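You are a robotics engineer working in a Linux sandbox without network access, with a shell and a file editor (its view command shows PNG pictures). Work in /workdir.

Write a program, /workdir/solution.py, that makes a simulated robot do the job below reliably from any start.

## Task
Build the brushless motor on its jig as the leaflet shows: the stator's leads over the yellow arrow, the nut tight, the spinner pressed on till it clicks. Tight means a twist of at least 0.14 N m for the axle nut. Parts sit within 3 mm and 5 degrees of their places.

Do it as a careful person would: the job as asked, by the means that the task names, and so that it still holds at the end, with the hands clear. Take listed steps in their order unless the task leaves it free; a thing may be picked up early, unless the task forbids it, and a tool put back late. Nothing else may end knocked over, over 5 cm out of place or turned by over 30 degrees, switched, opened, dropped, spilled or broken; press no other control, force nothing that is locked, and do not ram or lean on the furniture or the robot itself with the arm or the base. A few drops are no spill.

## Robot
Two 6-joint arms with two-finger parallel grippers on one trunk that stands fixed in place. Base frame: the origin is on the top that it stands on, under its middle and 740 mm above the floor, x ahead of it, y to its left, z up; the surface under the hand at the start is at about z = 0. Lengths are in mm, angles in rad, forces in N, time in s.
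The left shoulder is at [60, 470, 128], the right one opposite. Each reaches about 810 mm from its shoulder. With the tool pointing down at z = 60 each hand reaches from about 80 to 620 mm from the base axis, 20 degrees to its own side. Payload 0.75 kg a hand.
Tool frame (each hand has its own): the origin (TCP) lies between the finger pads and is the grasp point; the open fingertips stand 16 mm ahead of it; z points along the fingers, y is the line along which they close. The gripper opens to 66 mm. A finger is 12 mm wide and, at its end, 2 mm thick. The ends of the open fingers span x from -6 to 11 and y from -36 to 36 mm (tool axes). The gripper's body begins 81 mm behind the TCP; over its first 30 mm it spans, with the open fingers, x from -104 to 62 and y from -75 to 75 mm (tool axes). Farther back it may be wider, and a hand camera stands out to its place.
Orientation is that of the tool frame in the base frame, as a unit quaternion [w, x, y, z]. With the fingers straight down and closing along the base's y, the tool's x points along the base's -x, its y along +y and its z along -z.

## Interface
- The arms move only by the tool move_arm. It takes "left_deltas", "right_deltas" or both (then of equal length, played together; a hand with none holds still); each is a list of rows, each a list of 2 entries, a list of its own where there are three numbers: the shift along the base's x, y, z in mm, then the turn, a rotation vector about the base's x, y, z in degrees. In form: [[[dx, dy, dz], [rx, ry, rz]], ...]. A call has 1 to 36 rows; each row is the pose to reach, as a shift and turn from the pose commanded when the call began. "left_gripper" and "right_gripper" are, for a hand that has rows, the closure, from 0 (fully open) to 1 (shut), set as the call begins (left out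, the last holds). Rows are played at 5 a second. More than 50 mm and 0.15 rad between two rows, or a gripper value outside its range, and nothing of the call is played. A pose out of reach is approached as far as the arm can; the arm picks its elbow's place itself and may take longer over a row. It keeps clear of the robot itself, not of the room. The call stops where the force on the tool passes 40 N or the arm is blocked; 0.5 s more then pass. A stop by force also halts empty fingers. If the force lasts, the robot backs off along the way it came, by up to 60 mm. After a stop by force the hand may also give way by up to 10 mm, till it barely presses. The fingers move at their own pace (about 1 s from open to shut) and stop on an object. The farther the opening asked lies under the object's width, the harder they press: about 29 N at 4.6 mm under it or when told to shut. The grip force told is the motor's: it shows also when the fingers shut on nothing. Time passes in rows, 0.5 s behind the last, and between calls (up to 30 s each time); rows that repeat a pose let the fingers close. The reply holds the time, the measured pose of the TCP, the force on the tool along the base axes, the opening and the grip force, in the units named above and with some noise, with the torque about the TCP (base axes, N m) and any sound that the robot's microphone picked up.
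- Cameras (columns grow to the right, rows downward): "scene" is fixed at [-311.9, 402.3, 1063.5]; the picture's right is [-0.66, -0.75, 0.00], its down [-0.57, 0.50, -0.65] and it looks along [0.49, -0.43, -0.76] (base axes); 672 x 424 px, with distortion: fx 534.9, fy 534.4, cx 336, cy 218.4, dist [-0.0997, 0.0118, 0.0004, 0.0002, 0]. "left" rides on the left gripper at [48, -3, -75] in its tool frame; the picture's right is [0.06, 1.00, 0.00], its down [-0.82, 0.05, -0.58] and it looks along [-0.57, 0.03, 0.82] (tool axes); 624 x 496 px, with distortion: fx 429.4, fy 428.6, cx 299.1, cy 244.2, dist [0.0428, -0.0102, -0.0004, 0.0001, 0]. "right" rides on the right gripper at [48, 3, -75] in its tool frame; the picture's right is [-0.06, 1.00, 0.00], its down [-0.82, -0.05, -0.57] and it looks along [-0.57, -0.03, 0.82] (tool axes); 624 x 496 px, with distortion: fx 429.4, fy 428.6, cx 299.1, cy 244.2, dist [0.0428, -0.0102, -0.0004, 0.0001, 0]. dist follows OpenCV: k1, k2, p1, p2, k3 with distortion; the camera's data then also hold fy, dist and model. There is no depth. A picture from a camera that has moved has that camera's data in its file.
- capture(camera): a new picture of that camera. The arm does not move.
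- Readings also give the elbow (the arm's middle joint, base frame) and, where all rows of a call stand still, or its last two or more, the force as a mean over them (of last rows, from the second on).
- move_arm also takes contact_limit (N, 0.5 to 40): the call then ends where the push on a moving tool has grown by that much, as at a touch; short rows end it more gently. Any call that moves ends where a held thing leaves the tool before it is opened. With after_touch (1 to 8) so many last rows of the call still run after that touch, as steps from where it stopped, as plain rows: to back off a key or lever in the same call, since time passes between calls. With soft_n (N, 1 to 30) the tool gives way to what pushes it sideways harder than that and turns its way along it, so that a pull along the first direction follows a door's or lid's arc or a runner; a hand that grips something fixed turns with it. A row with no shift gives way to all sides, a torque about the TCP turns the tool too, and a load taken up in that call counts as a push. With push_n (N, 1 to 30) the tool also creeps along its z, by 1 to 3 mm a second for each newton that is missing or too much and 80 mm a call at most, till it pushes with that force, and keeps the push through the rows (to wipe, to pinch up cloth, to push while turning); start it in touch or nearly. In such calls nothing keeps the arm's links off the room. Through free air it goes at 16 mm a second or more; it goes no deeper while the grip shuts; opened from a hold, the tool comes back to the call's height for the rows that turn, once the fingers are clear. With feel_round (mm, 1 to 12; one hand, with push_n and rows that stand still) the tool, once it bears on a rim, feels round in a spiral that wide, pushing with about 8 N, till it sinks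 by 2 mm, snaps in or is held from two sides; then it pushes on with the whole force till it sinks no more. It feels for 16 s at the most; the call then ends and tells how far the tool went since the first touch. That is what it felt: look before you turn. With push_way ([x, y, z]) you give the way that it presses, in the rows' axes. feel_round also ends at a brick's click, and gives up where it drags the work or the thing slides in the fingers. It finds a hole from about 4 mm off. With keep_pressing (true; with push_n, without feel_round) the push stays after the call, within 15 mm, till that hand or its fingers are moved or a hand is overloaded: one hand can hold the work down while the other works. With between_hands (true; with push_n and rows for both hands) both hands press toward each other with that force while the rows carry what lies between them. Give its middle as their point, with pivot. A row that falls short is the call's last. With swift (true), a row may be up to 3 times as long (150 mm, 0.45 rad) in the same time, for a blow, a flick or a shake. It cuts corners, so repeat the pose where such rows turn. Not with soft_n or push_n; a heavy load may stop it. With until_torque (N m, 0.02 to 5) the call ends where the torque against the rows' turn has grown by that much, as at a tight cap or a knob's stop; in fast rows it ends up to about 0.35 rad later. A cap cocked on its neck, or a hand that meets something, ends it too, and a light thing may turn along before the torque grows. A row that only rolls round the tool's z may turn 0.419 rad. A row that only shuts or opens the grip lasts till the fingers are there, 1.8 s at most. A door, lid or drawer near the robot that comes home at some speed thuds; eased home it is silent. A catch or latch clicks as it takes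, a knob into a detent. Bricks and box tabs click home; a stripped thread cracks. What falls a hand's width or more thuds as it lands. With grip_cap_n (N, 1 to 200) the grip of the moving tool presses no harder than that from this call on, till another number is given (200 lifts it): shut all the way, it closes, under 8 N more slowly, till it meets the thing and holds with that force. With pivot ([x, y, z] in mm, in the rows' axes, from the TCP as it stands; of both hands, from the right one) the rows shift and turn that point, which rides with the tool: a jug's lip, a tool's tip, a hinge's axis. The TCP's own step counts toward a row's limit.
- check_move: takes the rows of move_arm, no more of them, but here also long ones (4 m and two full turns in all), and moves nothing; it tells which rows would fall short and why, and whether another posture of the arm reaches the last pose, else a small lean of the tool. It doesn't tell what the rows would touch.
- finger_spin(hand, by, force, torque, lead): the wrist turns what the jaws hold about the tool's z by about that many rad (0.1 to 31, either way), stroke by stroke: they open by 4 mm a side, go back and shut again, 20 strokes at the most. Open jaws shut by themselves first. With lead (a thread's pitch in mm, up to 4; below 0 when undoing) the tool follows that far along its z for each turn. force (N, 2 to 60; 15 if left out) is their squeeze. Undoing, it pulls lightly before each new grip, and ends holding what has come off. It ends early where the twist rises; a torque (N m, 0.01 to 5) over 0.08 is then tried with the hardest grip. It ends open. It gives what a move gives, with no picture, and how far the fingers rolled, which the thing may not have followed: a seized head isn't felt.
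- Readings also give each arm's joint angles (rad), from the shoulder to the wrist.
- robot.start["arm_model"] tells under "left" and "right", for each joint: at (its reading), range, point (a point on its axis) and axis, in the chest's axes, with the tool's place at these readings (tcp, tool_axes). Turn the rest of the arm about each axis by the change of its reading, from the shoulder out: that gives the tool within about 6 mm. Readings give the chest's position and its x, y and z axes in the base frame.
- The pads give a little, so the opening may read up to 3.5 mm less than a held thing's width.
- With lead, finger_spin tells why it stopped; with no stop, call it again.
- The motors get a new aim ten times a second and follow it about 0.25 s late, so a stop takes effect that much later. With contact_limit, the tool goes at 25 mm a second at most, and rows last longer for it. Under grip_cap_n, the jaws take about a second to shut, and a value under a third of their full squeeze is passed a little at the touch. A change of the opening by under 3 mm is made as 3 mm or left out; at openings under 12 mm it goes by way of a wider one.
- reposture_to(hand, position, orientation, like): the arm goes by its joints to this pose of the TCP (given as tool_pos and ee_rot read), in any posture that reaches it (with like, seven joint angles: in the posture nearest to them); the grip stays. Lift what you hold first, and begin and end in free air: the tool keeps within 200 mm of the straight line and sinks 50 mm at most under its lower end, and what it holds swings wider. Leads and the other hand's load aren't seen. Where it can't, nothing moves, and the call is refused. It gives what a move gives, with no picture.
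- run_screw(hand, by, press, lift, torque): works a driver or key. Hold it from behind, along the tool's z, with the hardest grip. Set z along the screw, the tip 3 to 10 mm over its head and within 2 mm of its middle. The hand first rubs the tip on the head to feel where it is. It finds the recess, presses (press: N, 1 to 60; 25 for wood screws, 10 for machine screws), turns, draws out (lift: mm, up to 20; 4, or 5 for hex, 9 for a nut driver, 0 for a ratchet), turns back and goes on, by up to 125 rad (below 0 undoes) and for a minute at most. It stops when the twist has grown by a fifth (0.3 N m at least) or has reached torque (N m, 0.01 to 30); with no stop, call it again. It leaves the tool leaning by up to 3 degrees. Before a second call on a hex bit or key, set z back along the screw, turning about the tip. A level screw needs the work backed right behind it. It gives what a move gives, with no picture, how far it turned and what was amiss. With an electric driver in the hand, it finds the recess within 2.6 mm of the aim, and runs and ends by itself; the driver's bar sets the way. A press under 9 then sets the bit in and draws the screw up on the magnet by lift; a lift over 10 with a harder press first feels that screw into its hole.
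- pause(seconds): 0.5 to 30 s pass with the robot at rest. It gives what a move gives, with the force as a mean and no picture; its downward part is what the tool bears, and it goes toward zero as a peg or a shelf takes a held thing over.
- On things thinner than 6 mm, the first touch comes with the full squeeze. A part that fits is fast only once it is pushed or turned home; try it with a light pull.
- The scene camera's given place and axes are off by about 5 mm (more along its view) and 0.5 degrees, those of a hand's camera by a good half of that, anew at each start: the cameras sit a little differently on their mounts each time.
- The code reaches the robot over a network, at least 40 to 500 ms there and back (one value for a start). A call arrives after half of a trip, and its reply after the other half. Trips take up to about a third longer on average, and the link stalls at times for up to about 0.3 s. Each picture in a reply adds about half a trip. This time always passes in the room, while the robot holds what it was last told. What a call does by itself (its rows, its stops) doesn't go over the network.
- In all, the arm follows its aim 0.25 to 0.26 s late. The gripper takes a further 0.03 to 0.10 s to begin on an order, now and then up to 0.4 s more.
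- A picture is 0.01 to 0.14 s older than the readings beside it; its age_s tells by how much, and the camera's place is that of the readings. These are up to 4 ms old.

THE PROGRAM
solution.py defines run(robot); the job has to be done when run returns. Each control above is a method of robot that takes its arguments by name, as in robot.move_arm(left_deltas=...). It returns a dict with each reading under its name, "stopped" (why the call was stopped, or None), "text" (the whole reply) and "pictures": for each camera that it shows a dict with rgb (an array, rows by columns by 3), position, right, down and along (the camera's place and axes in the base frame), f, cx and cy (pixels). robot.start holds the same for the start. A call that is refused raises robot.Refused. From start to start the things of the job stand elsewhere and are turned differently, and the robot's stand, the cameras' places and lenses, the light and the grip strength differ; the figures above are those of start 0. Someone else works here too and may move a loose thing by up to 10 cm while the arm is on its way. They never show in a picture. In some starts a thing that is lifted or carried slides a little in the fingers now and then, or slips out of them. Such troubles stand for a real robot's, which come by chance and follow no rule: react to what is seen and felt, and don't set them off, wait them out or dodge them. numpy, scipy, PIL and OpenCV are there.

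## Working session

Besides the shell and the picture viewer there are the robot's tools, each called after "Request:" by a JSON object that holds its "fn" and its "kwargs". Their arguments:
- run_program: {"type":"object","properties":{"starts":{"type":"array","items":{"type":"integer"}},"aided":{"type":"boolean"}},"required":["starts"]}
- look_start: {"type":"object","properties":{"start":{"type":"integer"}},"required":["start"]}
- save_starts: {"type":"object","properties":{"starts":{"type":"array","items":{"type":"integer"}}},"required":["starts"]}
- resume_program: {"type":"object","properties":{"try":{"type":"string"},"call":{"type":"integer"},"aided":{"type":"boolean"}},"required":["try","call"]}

Start 0 reads:
time: 0.0
left_tool_pos: [288.0, -2.4, 215.0]
left_ee_rot: [-0.005, 0.003, 1.0, 0.009]
left_wrist_force: [0.4, -2.1, 0.9]
left_moment: [0.07, 0.01, -0.02]
left_width: 66.1
left_grasp_force: 0.1
left_joint angles: [1.121, 0.752, 0.0, 0.449, 0.002, 1.96, 1.115]
left_elbow: [168.0, 246.1, 306.1]
right_tool_pos: [377.2, -428.9, 287.6]
right_ee_rot: [-0.006, -0.001, 1.0, -0.003]
right_wrist_force: [0.3, 0.4, -0.5]
right_moment: [-0.01, 0.01, -0.02]
right_width: 66.1
right_grasp_force: 0.1
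right_joint angles: [0.131, -0.106, 0.0, 1.494, -0.003, 1.768, 0.127]
right_elbow: [87.0, -465.9, 433.2]
chest position: [0.1, -0.1, 128.0]
chest axes: [[1.0, 0.0, 0.0], [0.0, 1.0, 0.0], [0.0, 0.0, 1.0]]
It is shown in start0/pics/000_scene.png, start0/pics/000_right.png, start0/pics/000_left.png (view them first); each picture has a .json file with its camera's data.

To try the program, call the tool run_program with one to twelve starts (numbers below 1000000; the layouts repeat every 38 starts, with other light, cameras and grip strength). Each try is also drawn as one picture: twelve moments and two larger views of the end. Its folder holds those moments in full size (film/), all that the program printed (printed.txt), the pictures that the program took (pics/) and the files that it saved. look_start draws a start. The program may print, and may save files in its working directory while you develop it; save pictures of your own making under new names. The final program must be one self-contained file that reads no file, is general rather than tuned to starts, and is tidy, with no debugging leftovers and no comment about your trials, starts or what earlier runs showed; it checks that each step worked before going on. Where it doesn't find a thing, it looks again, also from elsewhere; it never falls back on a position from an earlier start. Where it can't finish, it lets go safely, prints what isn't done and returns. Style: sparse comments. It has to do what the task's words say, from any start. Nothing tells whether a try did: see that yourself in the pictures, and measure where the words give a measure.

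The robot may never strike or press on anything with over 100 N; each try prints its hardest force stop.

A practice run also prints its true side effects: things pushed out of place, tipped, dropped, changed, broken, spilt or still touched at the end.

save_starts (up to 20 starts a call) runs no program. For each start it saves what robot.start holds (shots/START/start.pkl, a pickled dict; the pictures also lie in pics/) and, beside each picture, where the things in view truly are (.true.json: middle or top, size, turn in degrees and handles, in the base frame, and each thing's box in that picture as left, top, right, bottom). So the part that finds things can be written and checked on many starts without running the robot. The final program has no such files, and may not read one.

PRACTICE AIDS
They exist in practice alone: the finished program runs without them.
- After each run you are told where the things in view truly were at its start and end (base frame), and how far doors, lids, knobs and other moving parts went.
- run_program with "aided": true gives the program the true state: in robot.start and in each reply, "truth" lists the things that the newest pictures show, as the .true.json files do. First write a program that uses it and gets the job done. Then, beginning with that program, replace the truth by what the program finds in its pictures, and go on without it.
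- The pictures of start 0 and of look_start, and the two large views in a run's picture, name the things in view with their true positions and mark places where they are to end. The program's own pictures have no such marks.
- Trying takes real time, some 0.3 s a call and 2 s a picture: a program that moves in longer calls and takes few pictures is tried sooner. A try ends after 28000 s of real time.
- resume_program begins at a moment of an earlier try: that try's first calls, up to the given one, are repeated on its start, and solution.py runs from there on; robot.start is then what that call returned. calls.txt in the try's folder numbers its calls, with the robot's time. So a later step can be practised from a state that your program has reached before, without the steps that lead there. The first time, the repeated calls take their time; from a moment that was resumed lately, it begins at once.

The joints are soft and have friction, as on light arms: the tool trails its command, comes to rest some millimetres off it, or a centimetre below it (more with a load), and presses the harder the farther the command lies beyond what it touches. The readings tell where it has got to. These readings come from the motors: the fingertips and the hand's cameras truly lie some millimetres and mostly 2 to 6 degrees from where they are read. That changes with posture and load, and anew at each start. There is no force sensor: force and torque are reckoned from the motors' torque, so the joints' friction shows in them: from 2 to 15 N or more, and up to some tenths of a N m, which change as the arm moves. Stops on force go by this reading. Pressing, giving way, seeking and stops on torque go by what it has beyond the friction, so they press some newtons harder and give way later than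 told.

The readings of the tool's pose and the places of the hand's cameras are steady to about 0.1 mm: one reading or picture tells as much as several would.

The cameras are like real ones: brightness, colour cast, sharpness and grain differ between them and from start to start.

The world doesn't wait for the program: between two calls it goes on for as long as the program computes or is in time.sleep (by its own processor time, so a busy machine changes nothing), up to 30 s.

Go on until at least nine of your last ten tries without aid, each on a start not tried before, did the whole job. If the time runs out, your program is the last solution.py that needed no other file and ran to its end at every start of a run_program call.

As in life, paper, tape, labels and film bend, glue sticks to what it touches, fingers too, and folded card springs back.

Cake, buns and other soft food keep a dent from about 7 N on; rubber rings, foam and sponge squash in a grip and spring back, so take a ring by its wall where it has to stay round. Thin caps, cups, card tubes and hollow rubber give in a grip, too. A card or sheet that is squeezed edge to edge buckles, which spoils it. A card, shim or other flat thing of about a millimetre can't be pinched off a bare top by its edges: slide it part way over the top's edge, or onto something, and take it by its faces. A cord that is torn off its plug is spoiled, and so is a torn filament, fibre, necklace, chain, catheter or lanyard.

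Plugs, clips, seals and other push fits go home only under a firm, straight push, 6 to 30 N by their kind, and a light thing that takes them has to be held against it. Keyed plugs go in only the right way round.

```bash
cd /workdir; ls -laR . | head -50; cat start0/pics/*.json; nproc; python3 -c "import numpy, scipy, cv2, PIL; print(numpy.__version__, scipy.__version__, cv2.__version__, PIL.__version__)"; python3 --version; pip list 2>/dev/null
```

```text
.:
total 16
drwxr-xr-x  4 agent agent 4096 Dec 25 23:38 .
drwxr-xr-x 22 root  root  4096 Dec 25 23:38 ..
drwxr-xr-x  2 agent agent 4096 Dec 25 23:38 pics
drwxr-xr-x  3 agent agent 4096 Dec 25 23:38 start0

./pics:
total 8
drwxr-xr-x 2 agent agent 4096 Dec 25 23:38 .
drwxr-xr-x 4 agent agent 4096 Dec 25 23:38 ..

./start0:
total 12
drwxr-xr-x 3 agent agent 4096 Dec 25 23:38 .
drwxr-xr-x 4 agent agent 4096 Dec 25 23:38 ..
drwxr-xr-x 2 agent agent 4096 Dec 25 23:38 pics

./start0/pics:
total 1204
drwxr-xr-x 2 agent agent   4096 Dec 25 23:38 .
drwxr-xr-x 3 agent agent   4096 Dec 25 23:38 ..
-rw-r--r-- 1 agent agent    273 Jan  1  1970 000_left.json
-rw-r--r-- 1 agent agent 441882 Jan  1  1970 000_left.png
-rw-r--r-- 1 agent agent    277 Jan  1  1970 000_right.json
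-rw-r--r-- 1 agent agent 398335 Jan  1  1970 000_right.png
-rw-r--r-- 1 agent agent    274 Jan  1  1970 000_scene.json
-rw-r--r-- 1 agent agent 367769 Jan  1  1970 000_scene.png
{"position": [241.9, -5.4, 291.3], "right": [-0.0543, 0.9984, 0.0161], "down": [0.8218, 0.0355, 0.5685], "along": [0.5671, 0.0442, -0.8225], "f": 429.4, "cx": 299.1, "cy": 244.2, "fy": 428.6, "dist": [0.0428, -0.0102, -0.0004, 0.0001, 0], "model": "radial", "age_s": 0.054}{"position": [330.3, -426.0, 363.3], "right": [0.0586, 0.9983, -0.0062], "down": [0.8242, -0.0448, 0.5645], "along": [0.5633, -0.0382, -0.8254], "f": 429.4, "cx": 299.1, "cy": 244.2, "fy": 428.6, "dist": [0.0428, -0.0102, -0.0004, 0.0001, 0], "model": "radial", "age_s": 0.048}{"position": [-311.9, 402.3, 1063.5], "right": [-0.6603, -0.751, 0.0], "down": [-0.5726, 0.5034, -0.647], "along": [0.4859, -0.4272, -0.7624], "f": 534.9, "cx": 336.0, "cy": 218.4, "fy": 534.4, "dist": [-0.0997, 0.0118, 0.0004, 0.0002, 0], "model": "radial", "age_s": 0.033}2
2.3.5 1.16.1 4.12.0 12.3.0
Python 3.13.15
```

View /workdir/start0/pics/000_scene.png

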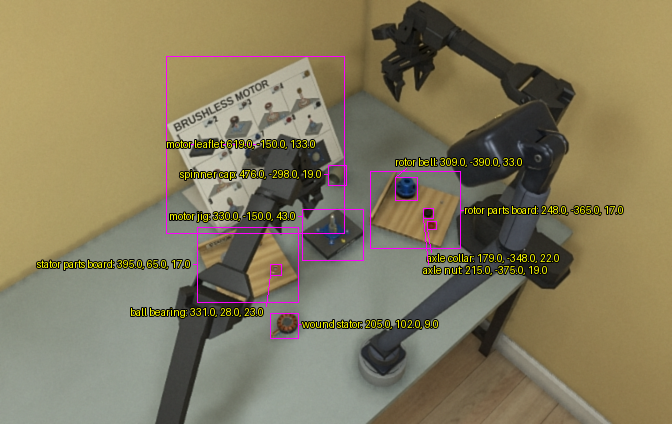

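View /workdir/start0/pics/000_left.png

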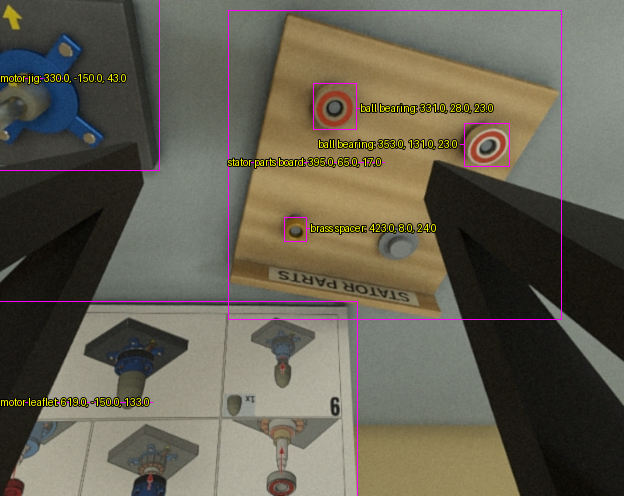

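View /workdir/start0/pics/000_right.png

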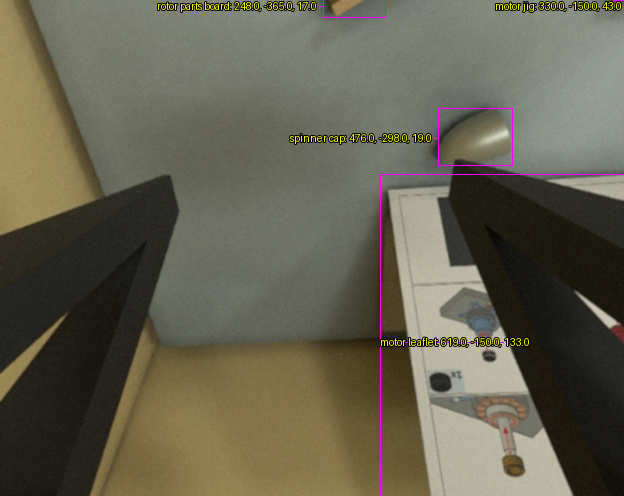

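Request:
{"fn": "save_starts", "kwargs": {"starts": [0,1,2,3,4,5,6,7,8,9,10,11,12,13,14,15,16,17,18,19]}}

```text
shots/0: start.pkl, pics/000_scene.true.json, pics/000_right.true.json, pics/000_left.true.json
shots/1: start.pkl, pics/000_scene.true.json, pics/000_right.true.json, pics/000_left.true.json
shots/2: start.pkl, pics/000_scene.true.json, pics/000_right.true.json, pics/000_left.true.json
shots/3: start.pkl, pics/000_scene.true.json, pics/000_right.true.json, pics/000_left.true.json
shots/4: start.pkl, pics/000_scene.true.json, pics/000_right.true.json, pics/000_left.true.json
shots/5: start.pkl, pics/000_scene.true.json, pics/000_right.true.json, pics/000_left.true.json
shots/6: start.pkl, pics/000_scene.true.json, pics/000_right.true.json, pics/000_left.true.json
shots/7: start.pkl, pics/000_scene.true.json, pics/000_right.true.json, pics/000_left.true.json
shots/8: start.pkl, pics/000_scene.true.json, pics/000_right.true.json, pics/000_left.true.json
shots/9: start.pkl, pics/000_scene.true.json, pics/000_right.true.json, pics/000_left.true.json
shots/10: start.pkl, pics/000_scene.true.json, pics/000_right.true.json, pics/000_left.true.json
shots/11: start.pkl, pics/000_scene.true.json, pics/000_right.true.json, pics/000_left.true.json
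shots/12: start.pkl, pics/000_scene.true.json, pics/000_right.true.json, pics/000_left.true.json
shots/13: start.pkl, pics/000_scene.true.json, pics/000_right.true.json, pics/000_left.true.json
shots/14: start.pkl, pics/000_scene.true.json, pics/000_right.true.json, pics/000_left.true.json
shots/15: start.pkl, pics/000_scene.true.json, pics/000_right.true.json, pics/000_left.true.json
shots/16: start.pkl, pics/000_scene.true.json, pics/000_right.true.json, pics/000_left.true.json
shots/17: start.pkl, pics/000_scene.true.json, pics/000_right.true.json, pics/000_left.true.json
shots/18: start.pkl, pics/000_scene.true.json, pics/000_right.true.json, pics/000_left.true.json
shots/19: start.pkl, pics/000_scene.true.json, pics/000_right.true.json, pics/000_left.true.json
```

Request:
{"fn": "look_start", "kwargs": {"start": 1}}

```text
time: 0.0
left_tool_pos: [288.0, 22.5, 259.9]
left_ee_rot: [-0.003, 0.003, 1.0, 0.008]
left_wrist_force: [0.5, -3.0, 2.2]
left_moment: [0.09, 0.03, 0.03]
left_width: 66.1
left_grasp_force: 0.0
left_joint angles: [1.1, 0.731, 0.0, 0.323, 0.0, 2.103, 1.094]
left_elbow: [170.9, 252.0, 310.9]
right_tool_pos: [278.7, -218.2, 323.5]
right_ee_rot: [-0.004, 0.0, 1.0, -0.004]
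right_wrist_force: [-0.2, 0.1, -0.8]
right_moment: [0.02, -0.01, 0.0]
right_width: 66.1
right_grasp_force: 0.0
right_joint angles: [0.855, -0.028, 0.0, 1.281, 0.002, 1.901, 0.855]
right_elbow: [92.9, -431.2, 429.9]
chest position: [-0.2, -0.0, 128.2]
chest axes: [[1.0, 0.0, 0.0], [0.0, 1.0, 0.0], [0.0, 0.0, 1.0]]
pictures: runs/002_start1/pics/000_scene.png, runs/002_start1/pics/000_right.png, runs/002_start1/pics/000_left.png
```

```bash
cd /workdir; ls -R shots/0 runs; cat shots/0/pics/000_scene.true.json; echo; cat shots/0/pics/000_left.true.json; python3 -c "
import pickle
d=pickle.load(open('shots/0/start.pkl','rb'))
for k,v in d.items():
    if k!='pictures': print(k, repr(v))
for k,v in d['pictures'].items():
    print(k, {a:(b if a!='rgb' else b.shape) for a,b in v.items()})
"
```

```text
runs:
002_start1

runs/002_start1:
pics

runs/002_start1/pics:
000_left.json
000_left.png
000_right.json
000_right.png
000_scene.json
000_scene.png

shots/0:
pics
start.pkl

shots/0/pics:
000_left.json
000_left.png
000_left.true.json
000_right.json
000_right.png
000_right.true.json
000_scene.json
000_scene.png
000_scene.true.json
{"time_s": 0.0, "things": [{"name": "wound stator", "centre": [205.0, 102.0, 9.0], "size": [44.0, 66.0, 18.0], "yaw": 179.0, "tilt": 0, "foot_top_z": [0.0, 18.0], "box": [270, 313, 298, 338]}, {"name": "ball bearing", "centre": [353.0, 131.0, 23.0], "size": [25.0, 25.0, 8.0], "yaw": -102.0, "tilt": 0, "foot_top_z": [19.0, 27.0]}, {"name": "ball bearing", "centre": [331.0, 28.0, 23.0], "size": [25.0, 25.0, 8.0], "yaw": -102.0, "tilt": 0, "foot_top_z": [19.0, 27.0], "box": [270, 264, 281, 275]}, {"name": "brass spacer", "centre": [423.0, 8.0, 24.0], "size": [15.0, 15.0, 9.0], "yaw": -102.0, "tilt": 0, "foot_top_z": [19.0, 28.0]}, {"name": "rotor bell",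 "centre": [309.0, -390.0, 33.0], "size": [54.0, 54.0, 41.0], "yaw": -103.0, "tilt": 0, "foot_top_z": [12.0, 53.0], "box": [395, 177, 417, 200]}, {"name": "axle collar", "centre": [179.0, -348.0, 22.0], "size": [20.0, 20.0, 10.0], "yaw": -65.0, "tilt": 0, "foot_top_z": [17.0, 28.0], "box": [427, 221, 436, 229]}, {"name": "axle nut", "centre": [215.0, -375.0, 19.0], "size": [25.0, 24.0, 13.0], "yaw": 170.0, "tilt": 0, "foot_top_z": [12.0, 25.0], "box": [423, 208, 433, 218]}, {"name": "spinner cap", "centre": [476.0, -298.0, 19.0], "size": [38.0, 38.0, 51.0], "yaw": -69.0, "tilt": 91, "foot_top_z": [-1.0, 38.0], "box": [328, 165, 346, 185]}, {"name": "stator parts board", "centre": [395.0, 65.0, 17.0], "size": [180.0, 190.0, 34.0], "yaw": -102.0, "tilt": 0, "foot_top_z": [0.0, 34.0], "box": [197, 227, 298, 302]}, {"name": "motor jig", "centre": [330.0, -150.0, 43.0], "size": [120.0, 100.0, 85.0], "yaw": -90.0, "tilt": 0, "foot_top_z": [0.0, 85.0], "box": [302, 209, 363, 260]}, {"name": "rotor parts board", "centre": [248.0, -365.0, 17.0], "size": [180.0, 190.0, 34.0], "yaw": -65.0, "tilt": 0, "foot_top_z": [0.0, 34.0], "box": [370, 171, 460, 248]}, {"name": "motor leaflet", "centre": [619.0, -150.0, 133.0], "size": [420.0, 193.0, 265.0], "yaw": -90.0, "tilt": 0, "foot_top_z": [0.0, 265.0], "box": [166, 56, 344, 233]}]}
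{"time_s": 0.0, "things": [{"name": "wound stator", "centre": [205.0, 102.0, 9.0], "size": [44.0, 66.0, 18.0], "yaw": 179.0, "tilt": 0, "foot_top_z": [0.0, 18.0]}, {"name": "ball bearing", "centre": [353.0, 131.0, 23.0], "size": [25.0, 25.0, 8.0], "yaw": -102.0, "tilt": 0, "foot_top_z": [19.0, 27.0], "box": [464, 123, 509, 166]}, {"name": "ball bearing", "centre": [331.0, 28.0, 23.0], "size": [25.0, 25.0, 8.0], "yaw": -102.0, "tilt": 0, "foot_top_z": [19.0, 27.0], "box": [313, 83, 356, 129]}, {"name": "brass spacer", "centre": [423.0, 8.0, 24.0], "size": [15.0, 15.0, 9.0], "yaw": -102.0, "tilt": 0, "foot_top_z": [19.0, 28.0], "box": [284, 217, 306, 241]}, {"name": "rotor bell", "centre": [309.0, -390.0, 33.0], "size": [54.0, 54.0, 41.0], "yaw": -103.0, "tilt": 0, "foot_top_z": [12.0, 53.0]}, {"name": "axle collar", "centre": [179.0, -348.0, 22.0], "size": [20.0, 20.0, 10.0], "yaw": -65.0, "tilt": 0, "foot_top_z": [17.0, 28.0]}, {"name": "axle nut", "centre": [215.0, -375.0, 19.0], "size": [25.0, 24.0, 13.0], "yaw": 170.0, "tilt": 0, "foot_top_z": [12.0, 25.0]}, {"name": "spinner cap", "centre": [476.0, -298.0, 19.0], "size": [38.0, 38.0, 51.0], "yaw": -69.0, "tilt": 91, "foot_top_z": [-1.0, 38.0]}, {"name": "stator parts board", "centre": [395.0, 65.0, 17.0], "size": [180.0, 190.0, 34.0], "yaw": -102.0, "tilt": 0, "foot_top_z": [0.0, 34.0], "box": [228, 10, 561, 319]}, {"name": "motor jig", "centre": [330.0, -150.0, 43.0], "size": [120.0, 100.0, 85.0], "yaw": -90.0, "tilt": 0, "foot_top_z": [0.0, 85.0], "box": [-29, -14, 159, 170]}, {"name": "rotor parts board", "centre": [248.0, -365.0, 17.0], "size": [180.0, 190.0, 34.0], "yaw": -65.0, "tilt": 0, "foot_top_z": [0.0, 34.0]}, {"name": "motor leaflet", "centre": [619.0, -150.0, 133.0], "size": [420.0, 193.0, 265.0], "yaw":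 -90.0, "tilt": 0, "foot_top_z": [0.0, 265.0], "box": [-29, 301, 357, 505]}]}stopped None
text 'time: 0.0\nleft_tool_pos: [288.0, -2.4, 215.0]\nleft_ee_rot: [-0.005, 0.003, 1.0, 0.009]\nleft_wrist_force: [0.4, -2.1, 0.9]\nleft_moment: [0.07, 0.01, -0.02]\nleft_width: 66.1\nleft_grasp_force: 0.1\nleft_joint angles: [1.121, 0.752, 0.0, 0.449, 0.002, 1.96, 1.115]\nleft_elbow: [168.0, 246.1, 306.1]\nright_tool_pos: [377.2, -428.9, 287.6]\nright_ee_rot: [-0.006, -0.001, 1.0, -0.003]\nright_wrist_force: [0.3, 0.4, -0.5]\nright_moment: [-0.01, 0.01, -0.02]\nright_width: 66.1\nright_grasp_force: 0.1\nright_joint angles: [0.131, -0.106, 0.0, 1.494, -0.003, 1.768, 0.127]\nright_elbow: [87.0, -465.9, 433.2]\nchest position: [0.1, -0.1, 128.0]\nchest axes: [[1.0, 0.0, 0.0], [0.0, 1.0, 0.0], [0.0, 0.0, 1.0]]'
time 0.0
left_tool_pos [288.0, -2.4, 215.0]
left_ee_rot [-0.005, 0.003, 1.0, 0.009]
left_wrist_force [0.4, -2.1, 0.9]
left_moment [0.07, 0.01, -0.02]
left_width 66.1
left_grasp_force 0.1
left_joint angles [1.121, 0.752, 0.0, 0.449, 0.002, 1.96, 1.115]
left_elbow [168.0, 246.1, 306.1]
right_tool_pos [377.2, -428.9, 287.6]
right_ee_rot [-0.006, -0.001, 1.0, -0.003]
right_wrist_force [0.3, 0.4, -0.5]
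right_moment [-0.01, 0.01, -0.02]
right_width 66.1
right_grasp_force 0.1
right_joint angles [0.131, -0.106, 0.0, 1.494, -0.003, 1.768, 0.127]
right_elbow [87.0, -465.9, 433.2]
chest position [0.1, -0.1, 128.0]
chest axes [[1.0, 0.0, 0.0], [0.0, 1.0, 0.0], [0.0, 0.0, 1.0]]
arm_model {'left': {'at': [1.12102, 0.75276, 0.0, 0.44838, 0.00087, 1.95948, 1.11527], 'range': [[-3.05433, 3.05433], [-1.81514, 1.22173], [0.0, 0.0], [0.03491, 3.10669], [-3.05433, 3.05433], [-1.8326, 2.19911], [-3.05433, 3.05433]], 'point': [[60.0, 470.0, -48.0], [60.0, 470.0, 0.0], [60.0, 470.0, 0.0], [168.1, 246.2, 178.3], [249.2, 78.2, 250.5], [289.7, -5.7, 286.7], [288.8, -4.0, 181.9]], 'axis': [[0.0, 0.0, -1.0], [0.9005, 0.4348, 0.0], [0.0, 0.0, 0.0], [0.9005, 0.4348, 0.0], [-0.4054, 0.8397, -0.3613], [0.9007, 0.4345, -0.0009], [0.009, -0.0167, 0.9998]], 'slides': [False, False, False, False, False, False, False], 'tcp': [288.0, -2.4, 87.0], 'tool_axes': [[-1.0, 0.0052, 0.0083], [0.0053, 0.9998, 0.0167], [-0.0082, 0.0167, -0.9998]]}, 'right': {'at': [0.13038, -0.10577, 0.0, 1.4933, -0.00279, 1.76802, 0.12811], 'range': [[-3.05433, 3.05433], [-1.81514, 1.22173], [0.0, 0.0], [0.03491, 3.10669], [-3.05433, 3.05433], [-1.8326, 2.19911], [-3.05433, 3.05433]], 'point': [[60.0, -470.0, -48.0], [60.0, -470.0, 0.0], [60.0, -470.0, 0.0], [87.3, -466.4, 304.6], [282.3, -440.9, 341.1], [379.8, -428.1, 359.3], [378.4, -428.6, 254.6]], 'axis': [[0.0, 0.0, 1.0], [-0.13, 0.9915, 0.0], [0.0, 0.0, 0.0], [-0.13, 0.9915, 0.0], [0.9749, 0.1278, 0.1823], [-0.1295, 0.9916, -0.0028], [-0.0134, -0.0046, -0.9999]], 'slides': [False, False, False, False, False, False, False], 'tcp': [377.2, -429.0, 159.6], 'tool_axes': [[-0.9999, -0.001, 0.0126], [-0.001, 1.0, -0.0045], [-0.0126, -0.0046, -0.9999]]}}
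scene {'position': array([-311.9,  402.3, 1063.5]), 'right': array([-0.6603, -0.751 ,  0.    ]), 'down': array([-0.5726,  0.5034, -0.647 ]), 'along': array([ 0.4859, -0.4272, -0.7624]), 'f': 534.9, 'cx': 336.0, 'cy': 218.4, 'fy': 534.4, 'dist': array([-0.0997,  0.0118,  0.0004,  0.0002,  0.    ]), 'model': 'radial', 'age_s': 0.033, 'rgb': (424, 672, 3)}
right {'position': array([ 330.3, -426. ,  363.3]), 'right': array([ 0.0586,  0.9983, -0.0062]), 'down': array([ 0.8242, -0.0448,  0.5645]), 'along': array([ 0.5633, -0.0382, -0.8254]), 'f': 429.4, 'cx': 299.1, 'cy': 244.2, 'fy': 428.6, 'dist': array([ 0.0428, -0.0102, -0.0004,  0.0001,  0.    ]), 'model': 'radial', 'age_s': 0.048, 'rgb': (496, 624, 3)}
left {'position': array([241.9,  -5.4, 291.3]), 'right': array([-0.0543,  0.9984,  0.0161]), 'down': array([0.8218, 0.0355, 0.5685]), 'along': array([ 0.5671,  0.0442, -0.8225]), 'f': 429.4, 'cx': 299.1, 'cy': 244.2, 'fy': 428.6, 'dist': array([ 0.0428, -0.0102, -0.0004,  0.0001,  0.    ]), 'model': 'radial', 'age_s': 0.054, 'rgb': (496, 624, 3)}
```

View /workdir/runs/002_start1/pics/000_scene.png

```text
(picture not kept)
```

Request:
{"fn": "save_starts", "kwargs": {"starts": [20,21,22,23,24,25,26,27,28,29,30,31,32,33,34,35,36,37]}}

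```text
shots/20: start.pkl, pics/000_scene.true.json, pics/000_right.true.json, pics/000_left.true.json
shots/21: start.pkl, pics/000_scene.true.json, pics/000_right.true.json, pics/000_left.true.json
shots/22: start.pkl, pics/000_scene.true.json, pics/000_right.true.json, pics/000_left.true.json
shots/23: start.pkl, pics/000_scene.true.json, pics/000_right.true.json, pics/000_left.true.json
shots/24: start.pkl, pics/000_scene.true.json, pics/000_right.true.json, pics/000_left.true.json
shots/25: start.pkl, pics/000_scene.true.json, pics/000_right.true.json, pics/000_left.true.json
shots/26: start.pkl, pics/000_scene.true.json, pics/000_right.true.json, pics/000_left.true.json
shots/27: start.pkl, pics/000_scene.true.json, pics/000_right.true.json, pics/000_left.true.json
shots/28: start.pkl, pics/000_scene.true.json, pics/000_right.true.json, pics/000_left.true.json
shots/29: start.pkl, pics/000_scene.true.json, pics/000_right.true.json, pics/000_left.true.json
shots/30: start.pkl, pics/000_scene.true.json, pics/000_right.true.json, pics/000_left.true.json
shots/31: start.pkl, pics/000_scene.true.json, pics/000_right.true.json, pics/000_left.true.json
shots/32: start.pkl, pics/000_scene.true.json, pics/000_right.true.json, pics/000_left.true.json
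shots/33: start.pkl, pics/000_scene.true.json, pics/000_right.true.json, pics/000_left.true.json
shots/34: start.pkl, pics/000_scene.true.json, pics/000_right.true.json, pics/000_left.true.json
shots/35: start.pkl, pics/000_scene.true.json, pics/000_right.true.json, pics/000_left.true.json
shots/36: start.pkl, pics/000_scene.true.json, pics/000_right.true.json, pics/000_left.true.json
shots/37: start.pkl, pics/000_scene.true.json, pics/000_right.true.json, pics/000_left.true.json
```

```bash
cd /workdir; cat > tab.py <<'E'
import json,pickle
for s in range(38):
    T={}
    seen=[]
    for c in ['scene','left','right']:
        for t in json.load(open(f'shots/{s}/pics/000_{c}.true.json'))['things']:
            k=(t['name'],tuple(t['centre']))
            T[k]=t
    d=pickle.load(open(f'shots/{s}/start.pkl','rb'))
    print('---',s,d['left_tool_pos'],d['right_tool_pos'],d['pictures']['scene']['position'], d['chest position'])
    print('; '.join(f"{t['name'].replace('parts board','B')} {[int(x) for x in t['centre']]} y{t['yaw']:.0f}"+(f" T{t['tilt']}" if t['tilt'] else '') for k,t in T.items()))
E
python3 tab.py
```

```text
--- 0 [288.0, -2.4, 215.0] [377.2, -428.9, 287.6] [-311.9  402.3 1063.5] [0.1, -0.1, 128.0]
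wound stator [205, 102, 9] y179; ball bearing [353, 131, 23] y-102; ball bearing [331, 28, 23] y-102; brass spacer [423, 8, 24] y-102; rotor bell [309, -390, 33] y-103; axle collar [179, -348, 22] y-65; axle nut [215, -375, 19] y170; spinner cap [476, -298, 19] y-69 T91; stator B [395, 65, 17] y-102; motor jig [330, -150, 43] y-90; rotor B [248, -365, 17] y-65; motor leaflet [619, -150, 133] y-90
--- 1 [288.0, 22.5, 259.9] [278.7, -218.2, 323.5] [-182.1  441.6  636.2] [-0.2, -0.0, 128.2]
wound stator [109, 65, 9] y-124; ball bearing [175, 86, 23] y-60; ball bearing [228, -5, 23] y-60; brass spacer [310, 42, 24] y-60; rotor bell [317, -317, 33] y-52; axle collar [266, -345, 22] y-62; axle nut [456, -87, 7] y-19; spinner cap [385, -423, 31] y-63 T91; stator B [250, 66, 17] y-60; motor jig [330, -150, 43] y-90; rotor B [335, -359, 17] y-62; motor leaflet [610, -137, 133] y-89
--- 2 [396.6, 470.5, 281.9] [294.6, -296.9, 286.0] [-42.8 605.4 892.3] [0.1, -0.0, 128.1]
wound stator [419, 135, 23] y-25 T26; ball bearing [302, 140, 23] y-109; ball bearing [268, 40, 23] y-109; brass spacer [358, 10, 24] y-109; rotor bell [199, -287, 21] y-154; axle collar [272, -282, 22] y-86; axle nut [345, -476, 7] y-159; spinner cap [444, -428, 19] y14 T91; rotor B [330, -323, 17] y-86; motor jig [330, -150, 43] y-90; motor leaflet [593, -103, 133] y-91
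--- 3 [396.6, 469.7, 294.3] [356.5, -414.6, 301.1] [-126.   583.5  842.5] [0.0, 0.1, 127.9]
wound stator [226, 51, 9] y175; ball bearing [348, 119, 23] y-106; ball bearing [320, 18, 23] y-106; brass spacer [411, -8, 24] y-106; rotor bell [278, -457, 27] y-97 T14; axle collar [296, -295, 22] y-90; axle nut [241, -341, 7] y129; spinner cap [444, -183, 19] y147 T91; rotor B [350, -340, 17] y-90; motor jig [330, -150, 43] y-90; motor leaflet [619, -150, 133] y-90
--- 4 [341.7, 87.7, 216.1] [287.3, -206.0, 320.7] [ 53.2 133.5 960.1] [0.0, 0.0, 128.1]
wound stator [274, 162, 9] y77; ball bearing [339, 106, 23] y-98; ball bearing [325, 2, 23] y-98; brass spacer [419, -11, 24] y-98; rotor bell [456, -132, 21] y-11; axle collar [253, -337, 22] y-71; axle nut [134, -159, 7] y-61; spinner cap [280, -415, 32] y105 T87; stator B [386, 44, 17] y-98; motor jig [330, -150, 43] y-90; rotor B [319, -362, 17] y-71; motor leaflet [613, -102, 133] y-89
--- 5 [396.2, 470.7, 250.6] [358.3, -460.3, 256.2] [-73.7 701.9 801.2] [-0.1, -0.1, 128.0]
wound stator [214, -98, 9] y148; ball bearing [304, 5, 23] y-99; brass spacer [398, -9, 24] y-99; rotor bell [401, -254, 33] y178; axle collar [297, -292, 22] y-93; axle nut [480, -422, 7] y-97; spinner cap [209, -274, 19] y167 T91; rotor B [349, -340, 17] y-93; motor jig [330, -150, 43] y-90
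--- 6 [287.4, 16.4, 215.4] [326.3, -359.8, 326.0] [-245.   502.5  425.8] [-0.1, -0.1, 128.0]
wound stator [319, 120, 17] y-51 T14; ball bearing [195, 143, 23] y-124; ball bearing [136, 56, 23] y-124; brass spacer [215, 3, 24] y-124; rotor bell [383, -384, 33] y-100; axle collar [330, -281, 22] y-93; axle nut [245, -272, 7] y-5; spinner cap [264, -472, 19] y24 T91; stator B [209, 67, 17] y-124; motor jig [330, -150, 43] y-90; rotor B [383, -329, 17] y-93; motor leaflet [605, -137, 133] y-91
--- 7 [287.6, 16.5, 215.3] [318.9, -329.7, 292.5] [ -90.6 -126.9  949.3] [-0.0, -0.2, 128.0]
wound stator [176, 51, 14] y-154 T16; ball bearing [259, 135, 23] y-99; ball bearing [243, 31, 23] y-99; brass spacer [337, 17, 24] y-99; rotor bell [205, -90, 21] y-9; axle collar [317, -285, 22] y-84; axle nut [421, -276, 19] y20; spinner cap [222, -214, 19] y-146 T91; stator B [305, 72, 17] y-99; motor jig [330, -150, 43] y-90; rotor B [376, -325, 17] y-84; motor leaflet [600, -150, 133] y-91
--- 8 [395.2, 470.9, 203.5] [302.6, -354.1, 345.3] [-218.4  689.2  783.8] [-0.1, -0.1, 128.0]
ball bearing [279, 88, 23] y-91; ball bearing [278, -17, 23] y-91; brass spacer [373, -18, 24] y-91; rotor bell [433, -474, 21] y-85; axle collar [323, -278, 22] y-95; axle nut [158, -179, 7] y-153; spinner cap [435, -367, 31] y-48 T91; rotor B [374, -327, 17] y-95; motor jig [330, -150, 43] y-90
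--- 9 [287.3, 20.4, 215.2] [327.5, -313.4, 253.9] [ -91.7 -172.3  918.7] [-0.0, -0.1, 128.0]
wound stator [305, 150, 18] y-77 T27; ball bearing [251, 91, 23] y-75; ball bearing [278, -10, 23] y-75; brass spacer [370, 14, 24] y-75; rotor bell [267, -388, 27] y-77 T15; axle collar [333, -338, 22] y-93; axle nut [185, -106, 7] y37; spinner cap [460, -159, 19] y95 T91; stator B [319, 52, 17] y-75; motor jig [330, -150, 43] y-90; rotor B [386, -385, 17] y-93; motor leaflet [612, -136, 133] y-92
--- 10 [288.5, -7.2, 215.6] [309.9, -404.2, 292.6] [ -36.4 -175.8  970.5] [-0.1, -0.1, 128.0]
wound stator [305, 163, 9] y-76; ball bearing [268, 99, 23] y-97; ball bearing [256, -6, 23] y-97; brass spacer [350, -17, 24] y-97; rotor bell [465, -337, 21] y93; axle collar [284, -283, 22] y-89; axle nut [339, -481, 7] y173; spinner cap [447, -152, 19] y-173 T91; stator B [316, 37, 17] y-97; motor jig [330, -150, 43] y-90; rotor B [339, -327, 17] y-89; motor leaflet [619, -150, 133] y-90
--- 11 [289.0, -6.5, 214.5] [344.6, -478.8, 259.9] [ 108.8 -396.9  966.2] [-0.1, -0.1, 127.9]
wound stator [216, -142, 9] y-73; ball bearing [261, 91, 23] y-72; ball bearing [293, -9, 23] y-72; brass spacer [383, 19, 24] y-72; rotor bell [200, -379, 21] y63; axle collar [322, -337, 22] y-95; axle nut [400, -254, 7] y-173; spinner cap [294, -505, 19] y61 T91; stator B [330, 55, 17] y-72; motor jig [330, -150, 43] y-90; rotor B [373, -386, 17] y-95; motor leaflet [610, -203, 133] y-91
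--- 12 [395.3, 469.4, 203.1] [318.4, -412.9, 342.3] [-151.5  542.8  978. ] [-0.1, -0.0, 128.1]
wound stator [180, -51, 9] y126; ball bearing [292, 117, 23] y-102; ball bearing [271, 14, 23] y-102; brass spacer [363, -6, 24] y-102; rotor bell [377, -482, 21] y-117; axle collar [317, -320, 22] y-85; axle nut [59, -256, 7] y119; spinner cap [424, -115, 19] y32 T91; rotor B [376, -360, 17] y-85; motor jig [330, -150, 43] y-90; motor leaflet [599, -194, 133] y-88
--- 13 [287.5, 20.1, 215.1] [336.4, -247.4, 256.1] [ 54.5 312.7 866.1] [-0.0, -0.1, 128.0]
wound stator [146, 32, 9] y46; ball bearing [222, 93, 23] y-95; ball bearing [214, -12, 23] y-95; brass spacer [308, -20, 24] y-95; rotor bell [198, -250, 21] y-166; axle collar [290, -280, 22] y-91; axle nut [467, -89, 7] y-27; spinner cap [417, -481, 19] y127 T91; stator B [273, 33, 17] y-95; rotor B [345, -325, 17] y-91; motor jig [330, -150, 43] y-90; motor leaflet [617, -237, 133] y-90
--- 14 [394.9, 469.8, 203.1] [299.7, -394.0, 317.5] [-297.2  602.9  820.3] [0.3, 0.2, 128.1]
wound stator [120, -155, 9] y-112; ball bearing [157, 43, 23] y-71; ball bearing [192, -56, 23] y-71; brass spacer [282, -25, 24] y-71; rotor bell [361, -219, 21] y30; axle collar [240, -382, 22] y-83; axle nut [141, -240, 7] y-27; spinner cap [192, -480, 20] y-158 T123; rotor B [300, -420, 17] y-83; motor jig [230, -200, 43] y-90; motor leaflet [519, -200, 133] y-90
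--- 15 [288.2, -1.8, 215.7] [384.1, -434.0, 239.1] [-33.7 174.4 838.6] [-0.1, 0.2, 127.9]
wound stator [395, 37, 21] y171; ball bearing [266, 57, 23] y-79; ball bearing [286, -46, 23] y-79; brass spacer [379, -29, 24] y-79; rotor bell [210, -420, 21] y-178; axle collar [295, -345, 22] y-90; axle nut [541, -391, 7] y88; spinner cap [324, -523, 19] y-103 T91; stator B [330, 13, 17] y-79; rotor B [350, -390, 17] y-90; motor jig [330, -200, 43] y-90; motor leaflet [585, -141, 133] y-96
--- 16 [395.3, 469.9, 203.2] [342.3, -405.1, 317.2] [-113.7  559.4 1001.6] [0.0, 0.0, 127.9]
wound stator [105, 39, 9] y32; ball bearing [154, 116, 23] y-78; ball bearing [175, 13, 23] y-78; brass spacer [268, 32, 24] y-78; rotor bell [151, -268, 21] y84; axle collar [245, -295, 22] y-90; axle nut [453, -389, 7] y-172; spinner cap [378, -92, 19] y-101 T91; rotor B [300, -340, 17] y-90; motor jig [280, -150, 43] y-90; motor leaflet [560, -92, 133] y-90
--- 17 [395.2, 471.0, 203.6] [318.0, -398.3, 339.7] [-319.9 -451.7  864.6] [0.0, 0.1, 128.0]
wound stator [292, 188, 9] y-129; ball bearing [147, 96, 23] y-83; ball bearing [160, -8, 23] y-83; brass spacer [254, 4, 24] y-83; rotor bell [106, -211, 21] y-14; axle collar [210, -288, 22] y-92; axle nut [135, -321, 7] y-164; spinner cap [330, -111, 19] y-116 T91; rotor B [264, -335, 17] y-92; motor leaflet [514, -190, 133] y-89; motor jig [230, -150, 43] y-90
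--- 18 [394.8, 470.6, 203.0] [336.8, -379.7, 331.9] [-653.3  767.7  897.4] [0.0, -0.1, 128.0]
wound stator [223, 74, 9] y154; ball bearing [202, -19, 23] y-87; ball bearing [208, -124, 23] y-87; brass spacer [302, -118, 24] y-87; rotor bell [161, -239, 21] y23; axle collar [277, -374, 22] y-91; axle nut [346, -382, 19] y-17; spinner cap [237, -573, 19] y-51 T91; rotor B [331, -420, 17] y-91; motor leaflet [546, -290, 133] y-90; motor jig [280, -250, 43] y-90
--- 19 [288.3, -5.6, 215.0] [333.4, -415.5, 279.9] [ 108.6 -182.   990.2] [-0.1, 0.0, 128.1]
wound stator [270, 92, 9] y88; ball bearing [319, 34, 23] y-84; ball bearing [329, -71, 23] y-84; brass spacer [424, -62, 24] y-84; rotor bell [224, -417, 27] y-101 T14; axle collar [293, -363, 22] y-93; axle nut [343, -405, 19] y131; spinner cap [204, -213, 19] y58 T91; stator B [379, -16, 17] y-84; rotor B [345, -411, 17] y-93; motor jig [330, -200, 43] y-90; motor leaflet [597, -196, 133] y-90
--- 20 [396.0, 469.7, 245.4] [371.9, -378.3, 251.0] [-482.3  787.4 1062. ] [0.1, -0.0, 128.1]
wound stator [103, 65, 9] y3; ball bearing [228, 129, 23] y-98; ball bearing [214, 25, 23] y-98; brass spacer [308, 11, 24] y-98; rotor bell [328, -293, 33] y46; axle collar [255, -312, 22] y-91; axle nut [354, -225, 7] y-23; spinner cap [231, -391, 31] y-154 T91; rotor B [309, -359, 17] y-91; motor leaflet [519, -150, 133] y-90; motor jig [230, -150, 43] y-90
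--- 21 [288.1, -4.9, 215.0] [321.4, -488.6, 259.1] [-249.4  242.3  736.2] [-0.0, -0.0, 127.9]
wound stator [188, 78, 9] y-100; ball bearing [311, 130, 23] y-88; ball bearing [314, 25, 23] y-88; brass spacer [409, 28, 24] y-88; rotor bell [207, -363, 21] y-85; axle collar [294, -279, 22] y-90; axle nut [393, -455, 7] y-74; spinner cap [331, -400, 30] y85 T90; stator B [368, 77, 17] y-88; motor jig [330, -150, 43] y-90; rotor B [349, -324, 17] y-90; motor leaflet [592, -131, 133] y-88
--- 22 [287.9, -8.7, 215.5] [324.6, -385.7, 244.7] [-77.9  -8.2 666.3] [0.1, -0.0, 127.9]
wound stator [440, -94, 9] y-114; ball bearing [309, 125, 23] y-103; ball bearing [286, 23, 23] y-103; brass spacer [378, 2, 24] y-103; rotor bell [349, -405, 33] y-47; axle collar [289, -323, 22] y-97; axle nut [581, -378, 7] y-18; spinner cap [458, -373, 19] y74 T91; stator B [350, 59, 17] y-103; rotor B [338, -375, 17] y-97; motor jig [330, -150, 43] y-90; motor leaflet [604, -117, 133] y-89
--- 23 [395.2, 470.5, 203.5] [273.2, -317.0, 313.8] [-202.7  740.1 1206.1] [0.1, 0.1, 127.9]
wound stator [423, 143, 9] y98; ball bearing [311, 42, 23] y-73; ball bearing [341, -59, 23] y-73; brass spacer [432, -31, 24] y-73; rotor bell [442, -504, 33] y-106; axle collar [349, -367, 22] y-94; axle nut [242, -364, 7] y-23; spinner cap [198, -226, 19] y53 T91; motor jig [330, -200, 43] y-90; rotor B [400, -415, 17] y-94; motor leaflet [619, -200, 133] y-90
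--- 24 [395.2, 471.2, 202.9] [293.0, -298.7, 341.4] [-254.5  629.8  759.6] [0.0, 0.1, 128.0]
wound stator [416, 78, 9] y23; ball bearing [237, 81, 23] y-89; ball bearing [238, -24, 23] y-89; brass spacer [333, -23, 24] y-89; rotor bell [150, -49, 21] y11; axle collar [223, -278, 22] y-98; axle nut [181, -350, 19] y95; spinner cap [340, -336, 31] y81 T95; rotor B [272, -330, 17] y-98; motor jig [280, -150, 43] y-90; motor leaflet [569, -150, 133] y-90
--- 25 [288.0, 11.4, 215.1] [281.9, -309.0, 348.3] [-158.1  210.   891.9] [0.0, 0.1, 128.0]
wound stator [149, 65, 15] y-44 T17; ball bearing [269, 138, 23] y-122; ball bearing [213, 50, 23] y-122; brass spacer [293, -1, 24] y-122; rotor bell [443, -175, 21] y-67; axle collar [324, -335, 22] y-82; axle nut [444, -433, 19] y-102; spinner cap [219, -211, 19] y160 T91; stator B [286, 62, 17] y-122; motor jig [330, -150, 43] y-90; rotor B [385, -372, 17] y-82; motor leaflet [610, -172, 133] y-89
--- 26 [350.8, 39.7, 215.4] [304.8, -286.3, 329.3] [  59.1  -86.7 1021.1] [-0.0, 0.1, 128.1]
wound stator [352, 168, 17] y-49 T17; ball bearing [262, 131, 23] y-97; ball bearing [250, 26, 23] y-97; brass spacer [344, 15, 24] y-97; rotor bell [199, -293, 21] y77; axle collar [327, -276, 22] y-91; axle nut [200, -169, 7] y-117; spinner cap [330, -479, 19] y134 T91; stator B [310, 69, 17] y-97; motor jig [330, -150, 43] y-90; rotor B [381, -322, 17] y-91; motor leaflet [607, -150, 133] y-88
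--- 27 [287.9, -2.7, 215.1] [326.9, -488.7, 240.0] [-117.5 -272.5  980.2] [-0.1, -0.1, 127.9]
wound stator [184, 158, 16] y85 T17; ball bearing [191, 104, 23] y-89; ball bearing [193, -1, 23] y-89; brass spacer [288, 0, 24] y-89; rotor bell [320, -265, 33] y-47; axle collar [214, -301, 22] y-81; axle nut [267, -397, 19] y112; spinner cap [230, -487, 19] y-69 T91; stator B [247, 50, 17] y-89; motor jig [230, -150, 43] y-90; rotor B [275, -337, 17] y-81; motor leaflet [506, -137, 133] y-87
--- 28 [288.4, -8.3, 215.2] [346.4, -402.2, 270.7] [  52.4 -176.2  997.9] [-0.1, 0.2, 127.9]
wound stator [336, 102, 21] y65; ball bearing [233, 101, 23] y-101; ball bearing [213, -2, 23] y-101; brass spacer [306, -20, 24] y-101; rotor bell [224, -211, 21] y-156; axle collar [308, -336, 22] y-80; axle nut [382, -438, 19] y142; spinner cap [216, -310, 19] y-97 T91; stator B [276, 37, 17] y-101; motor jig [330, -150, 43] y-90; rotor B [370, -371, 17] y-80; motor leaflet [593, -143, 133] y-90
--- 29 [395.4, 470.3, 203.4] [260.9, -327.0, 320.6] [-29.1 530.4 957. ] [-0.0, -0.2, 127.9]
wound stator [352, 116, 9] y-115; ball bearing [309, 72, 23] y-115; ball bearing [264, -24, 23] y-115; brass spacer [351, -64, 24] y-115; rotor bell [365, -528, 26] y179 T13; axle collar [228, -372, 22] y-86; axle nut [218, -290, 7] y104; spinner cap [211, -197, 19] y-115 T91; rotor B [286, -413, 17] y-86; motor jig [330, -200, 43] y-90; motor leaflet [601, -196, 133] y-93
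--- 30 [336.2, 105.1, 246.2] [301.0, -184.7, 268.0] [-177.9  534.2  457.3] [0.0, -0.1, 128.1]
wound stator [429, 97, 9] y5; ball bearing [262, 167, 23] y-109; ball bearing [227, 68, 23] y-109; brass spacer [317, 36, 24] y-109; rotor bell [198, -69, 21] y-10; axle collar [295, -305, 22] y-121; axle nut [305, -57, 7] y-32; spinner cap [261, -406, 31] y33 T91; stator B [296, 97, 17] y-109; motor jig [330, -150, 43] y-90; motor leaflet [564, -174, 133] y-91; rotor B [320, -372, 17] y-121
--- 31 [396.2, 470.6, 240.2] [382.8, -410.7, 244.9] [-82.9 470.3 962. ] [0.1, -0.1, 128.1]
wound stator [205, -1, 9] y122; ball bearing [254, 111, 23] y-73; ball bearing [286, 11, 23] y-73; brass spacer [376, 40, 24] y-73; rotor bell [204, -342, 21] y84; axle collar [295, -295, 22] y-90; axle nut [376, -284, 19] y158; spinner cap [244, -475, 19] y73 T91; rotor B [350, -340, 17] y-90; motor jig [330, -150, 43] y-90; motor leaflet [582, -60, 133] y-94
--- 32 [396.1, 469.8, 233.5] [338.3, -356.9, 239.5] [-113.   482.2  907.1] [-0.3, 0.2, 127.9]
wound stator [463, -73, 9] y164; ball bearing [294, 93, 23] y-85; ball bearing [303, -12, 23] y-85; brass spacer [397, -4, 24] y-85; rotor bell [215, -164, 21] y-147; axle collar [227, -295, 22] y-86; axle nut [299, -395, 19] y140; spinner cap [111, -266, 19] y-171 T91; rotor B [285, -335, 17] y-86; motor jig [330, -150, 43] y-90; motor leaflet [617, -159, 133] y-90
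--- 33 [288.7, 3.8, 215.3] [298.5, -346.9, 325.1] [  17.6 -219.2  997.6] [0.0, -0.0, 128.0]
wound stator [127, 21, 9] y-143; ball bearing [176, 86, 23] y-71; ball bearing [211, -13, 23] y-71; brass spacer [300, 19, 24] y-71; rotor bell [422, -260, 33] y-108; axle collar [323, -292, 22] y-89; axle nut [440, -185, 7] y-126; spinner cap [387, -379, 31] y-68 T91; stator B [246, 52, 17] y-71; motor jig [330, -150, 43] y-90; rotor B [379, -336, 17] y-89; motor leaflet [607, -193, 133] y-91
--- 34 [396.3, 470.4, 259.1] [358.9, -436.5, 265.8] [-81.3 498.6 962.6] [0.1, -0.1, 128.2]
wound stator [285, 213, 9] y-133; ball bearing [199, 142, 23] y-88; ball bearing [203, 37, 23] y-88; brass spacer [298, 41, 24] y-88; rotor bell [249, -486, 21] y160; axle collar [249, -296, 22] y-84; axle nut [317, -271, 19] y155; spinner cap [426, -354, 19] y92 T91; rotor B [308, -336, 17] y-84; motor jig [280, -150, 43] y-90; motor leaflet [563, -143, 133] y-89
--- 35 [395.7, 471.1, 203.3] [269.5, -229.5, 316.7] [-100.9  559.4  906.9] [-0.0, 0.1, 128.0]
wound stator [416, 119, 21] y-151; ball bearing [319, 161, 23] y-125; ball bearing [259, 74, 23] y-125; brass spacer [337, 20, 24] y-125; rotor bell [235, -472, 27] y-15 T14; axle collar [272, -338, 22] y-76; axle nut [241, -146, 7] y-53; spinner cap [326, -433, 31] y19 T91; motor jig [330, -150, 43] y-90; rotor B [336, -368, 17] y-76; motor leaflet [600, -186, 133] y-86; stator B [333, 84, 17] y-125
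--- 36 [395.2, 469.8, 203.4] [380.7, -438.8, 310.2] [-271.   693.3 1218. ] [-0.0, 0.1, 128.0]
wound stator [161, -119, 9] y52; ball bearing [271, 47, 23] y-99; ball bearing [254, -57, 23] y-99; brass spacer [347, -72, 24] y-99; rotor bell [416, -218, 21] y-93; axle collar [302, -354, 22] y-126; axle nut [180, -246, 7] y27; spinner cap [212, -506, 19] y-91 T91; rotor B [320, -423, 17] y-126; motor leaflet [565, -194, 133] y-90; motor jig [280, -200, 43] y-90
--- 37 [286.9, 28.6, 268.6] [443.0, -347.0, 217.1] [ -63.3   16.5 1013.8] [-0.1, -0.1, 128.0]
wound stator [337, 102, 23] y85 T5; ball bearing [249, 109, 23] y-61; ball bearing [299, 17, 23] y-61; brass spacer [383, 63, 24] y-61; rotor bell [201, -86, 21] y79; axle collar [304, -287, 22] y-97; axle nut [76, -289, 7] y178; spinner cap [441, -90, 19] y-9 T91; rotor B [354, -338, 17] y-97; motor leaflet [597, -173, 133] y-90; stator B [323, 88, 17] y-61; motor jig [330, -150, 43] y-90
```

```bash
cd /workdir; cat > mont.py <<'E'
import pickle,sys,numpy as np,cv2
def mont(ims,cols):
    h=max(i.shape[0] for i in ims);w=max(i.shape[1] for i in ims)
    rows=(len(ims)+cols-1)//cols
    M=np.zeros((rows*h,cols*w,3),np.uint8)
    for k,i in enumerate(ims):
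        M[k//cols*h:k//cols*h+i.shape[0],k%cols*w:k%cols*w+i.shape[1]]=i
    return M
if __name__=='__main__':
    ims=[]
    for s in range(2,11):
        d=pickle.load(open(f'shots/{s}/start.pkl','rb'))
        ims.append(d['pictures']['scene']['rgb'][...,::-1].copy())
    cv2.imwrite('pics/m.png',mont(ims,3))
E
python3 mont.py
```

```text
(no output)
```

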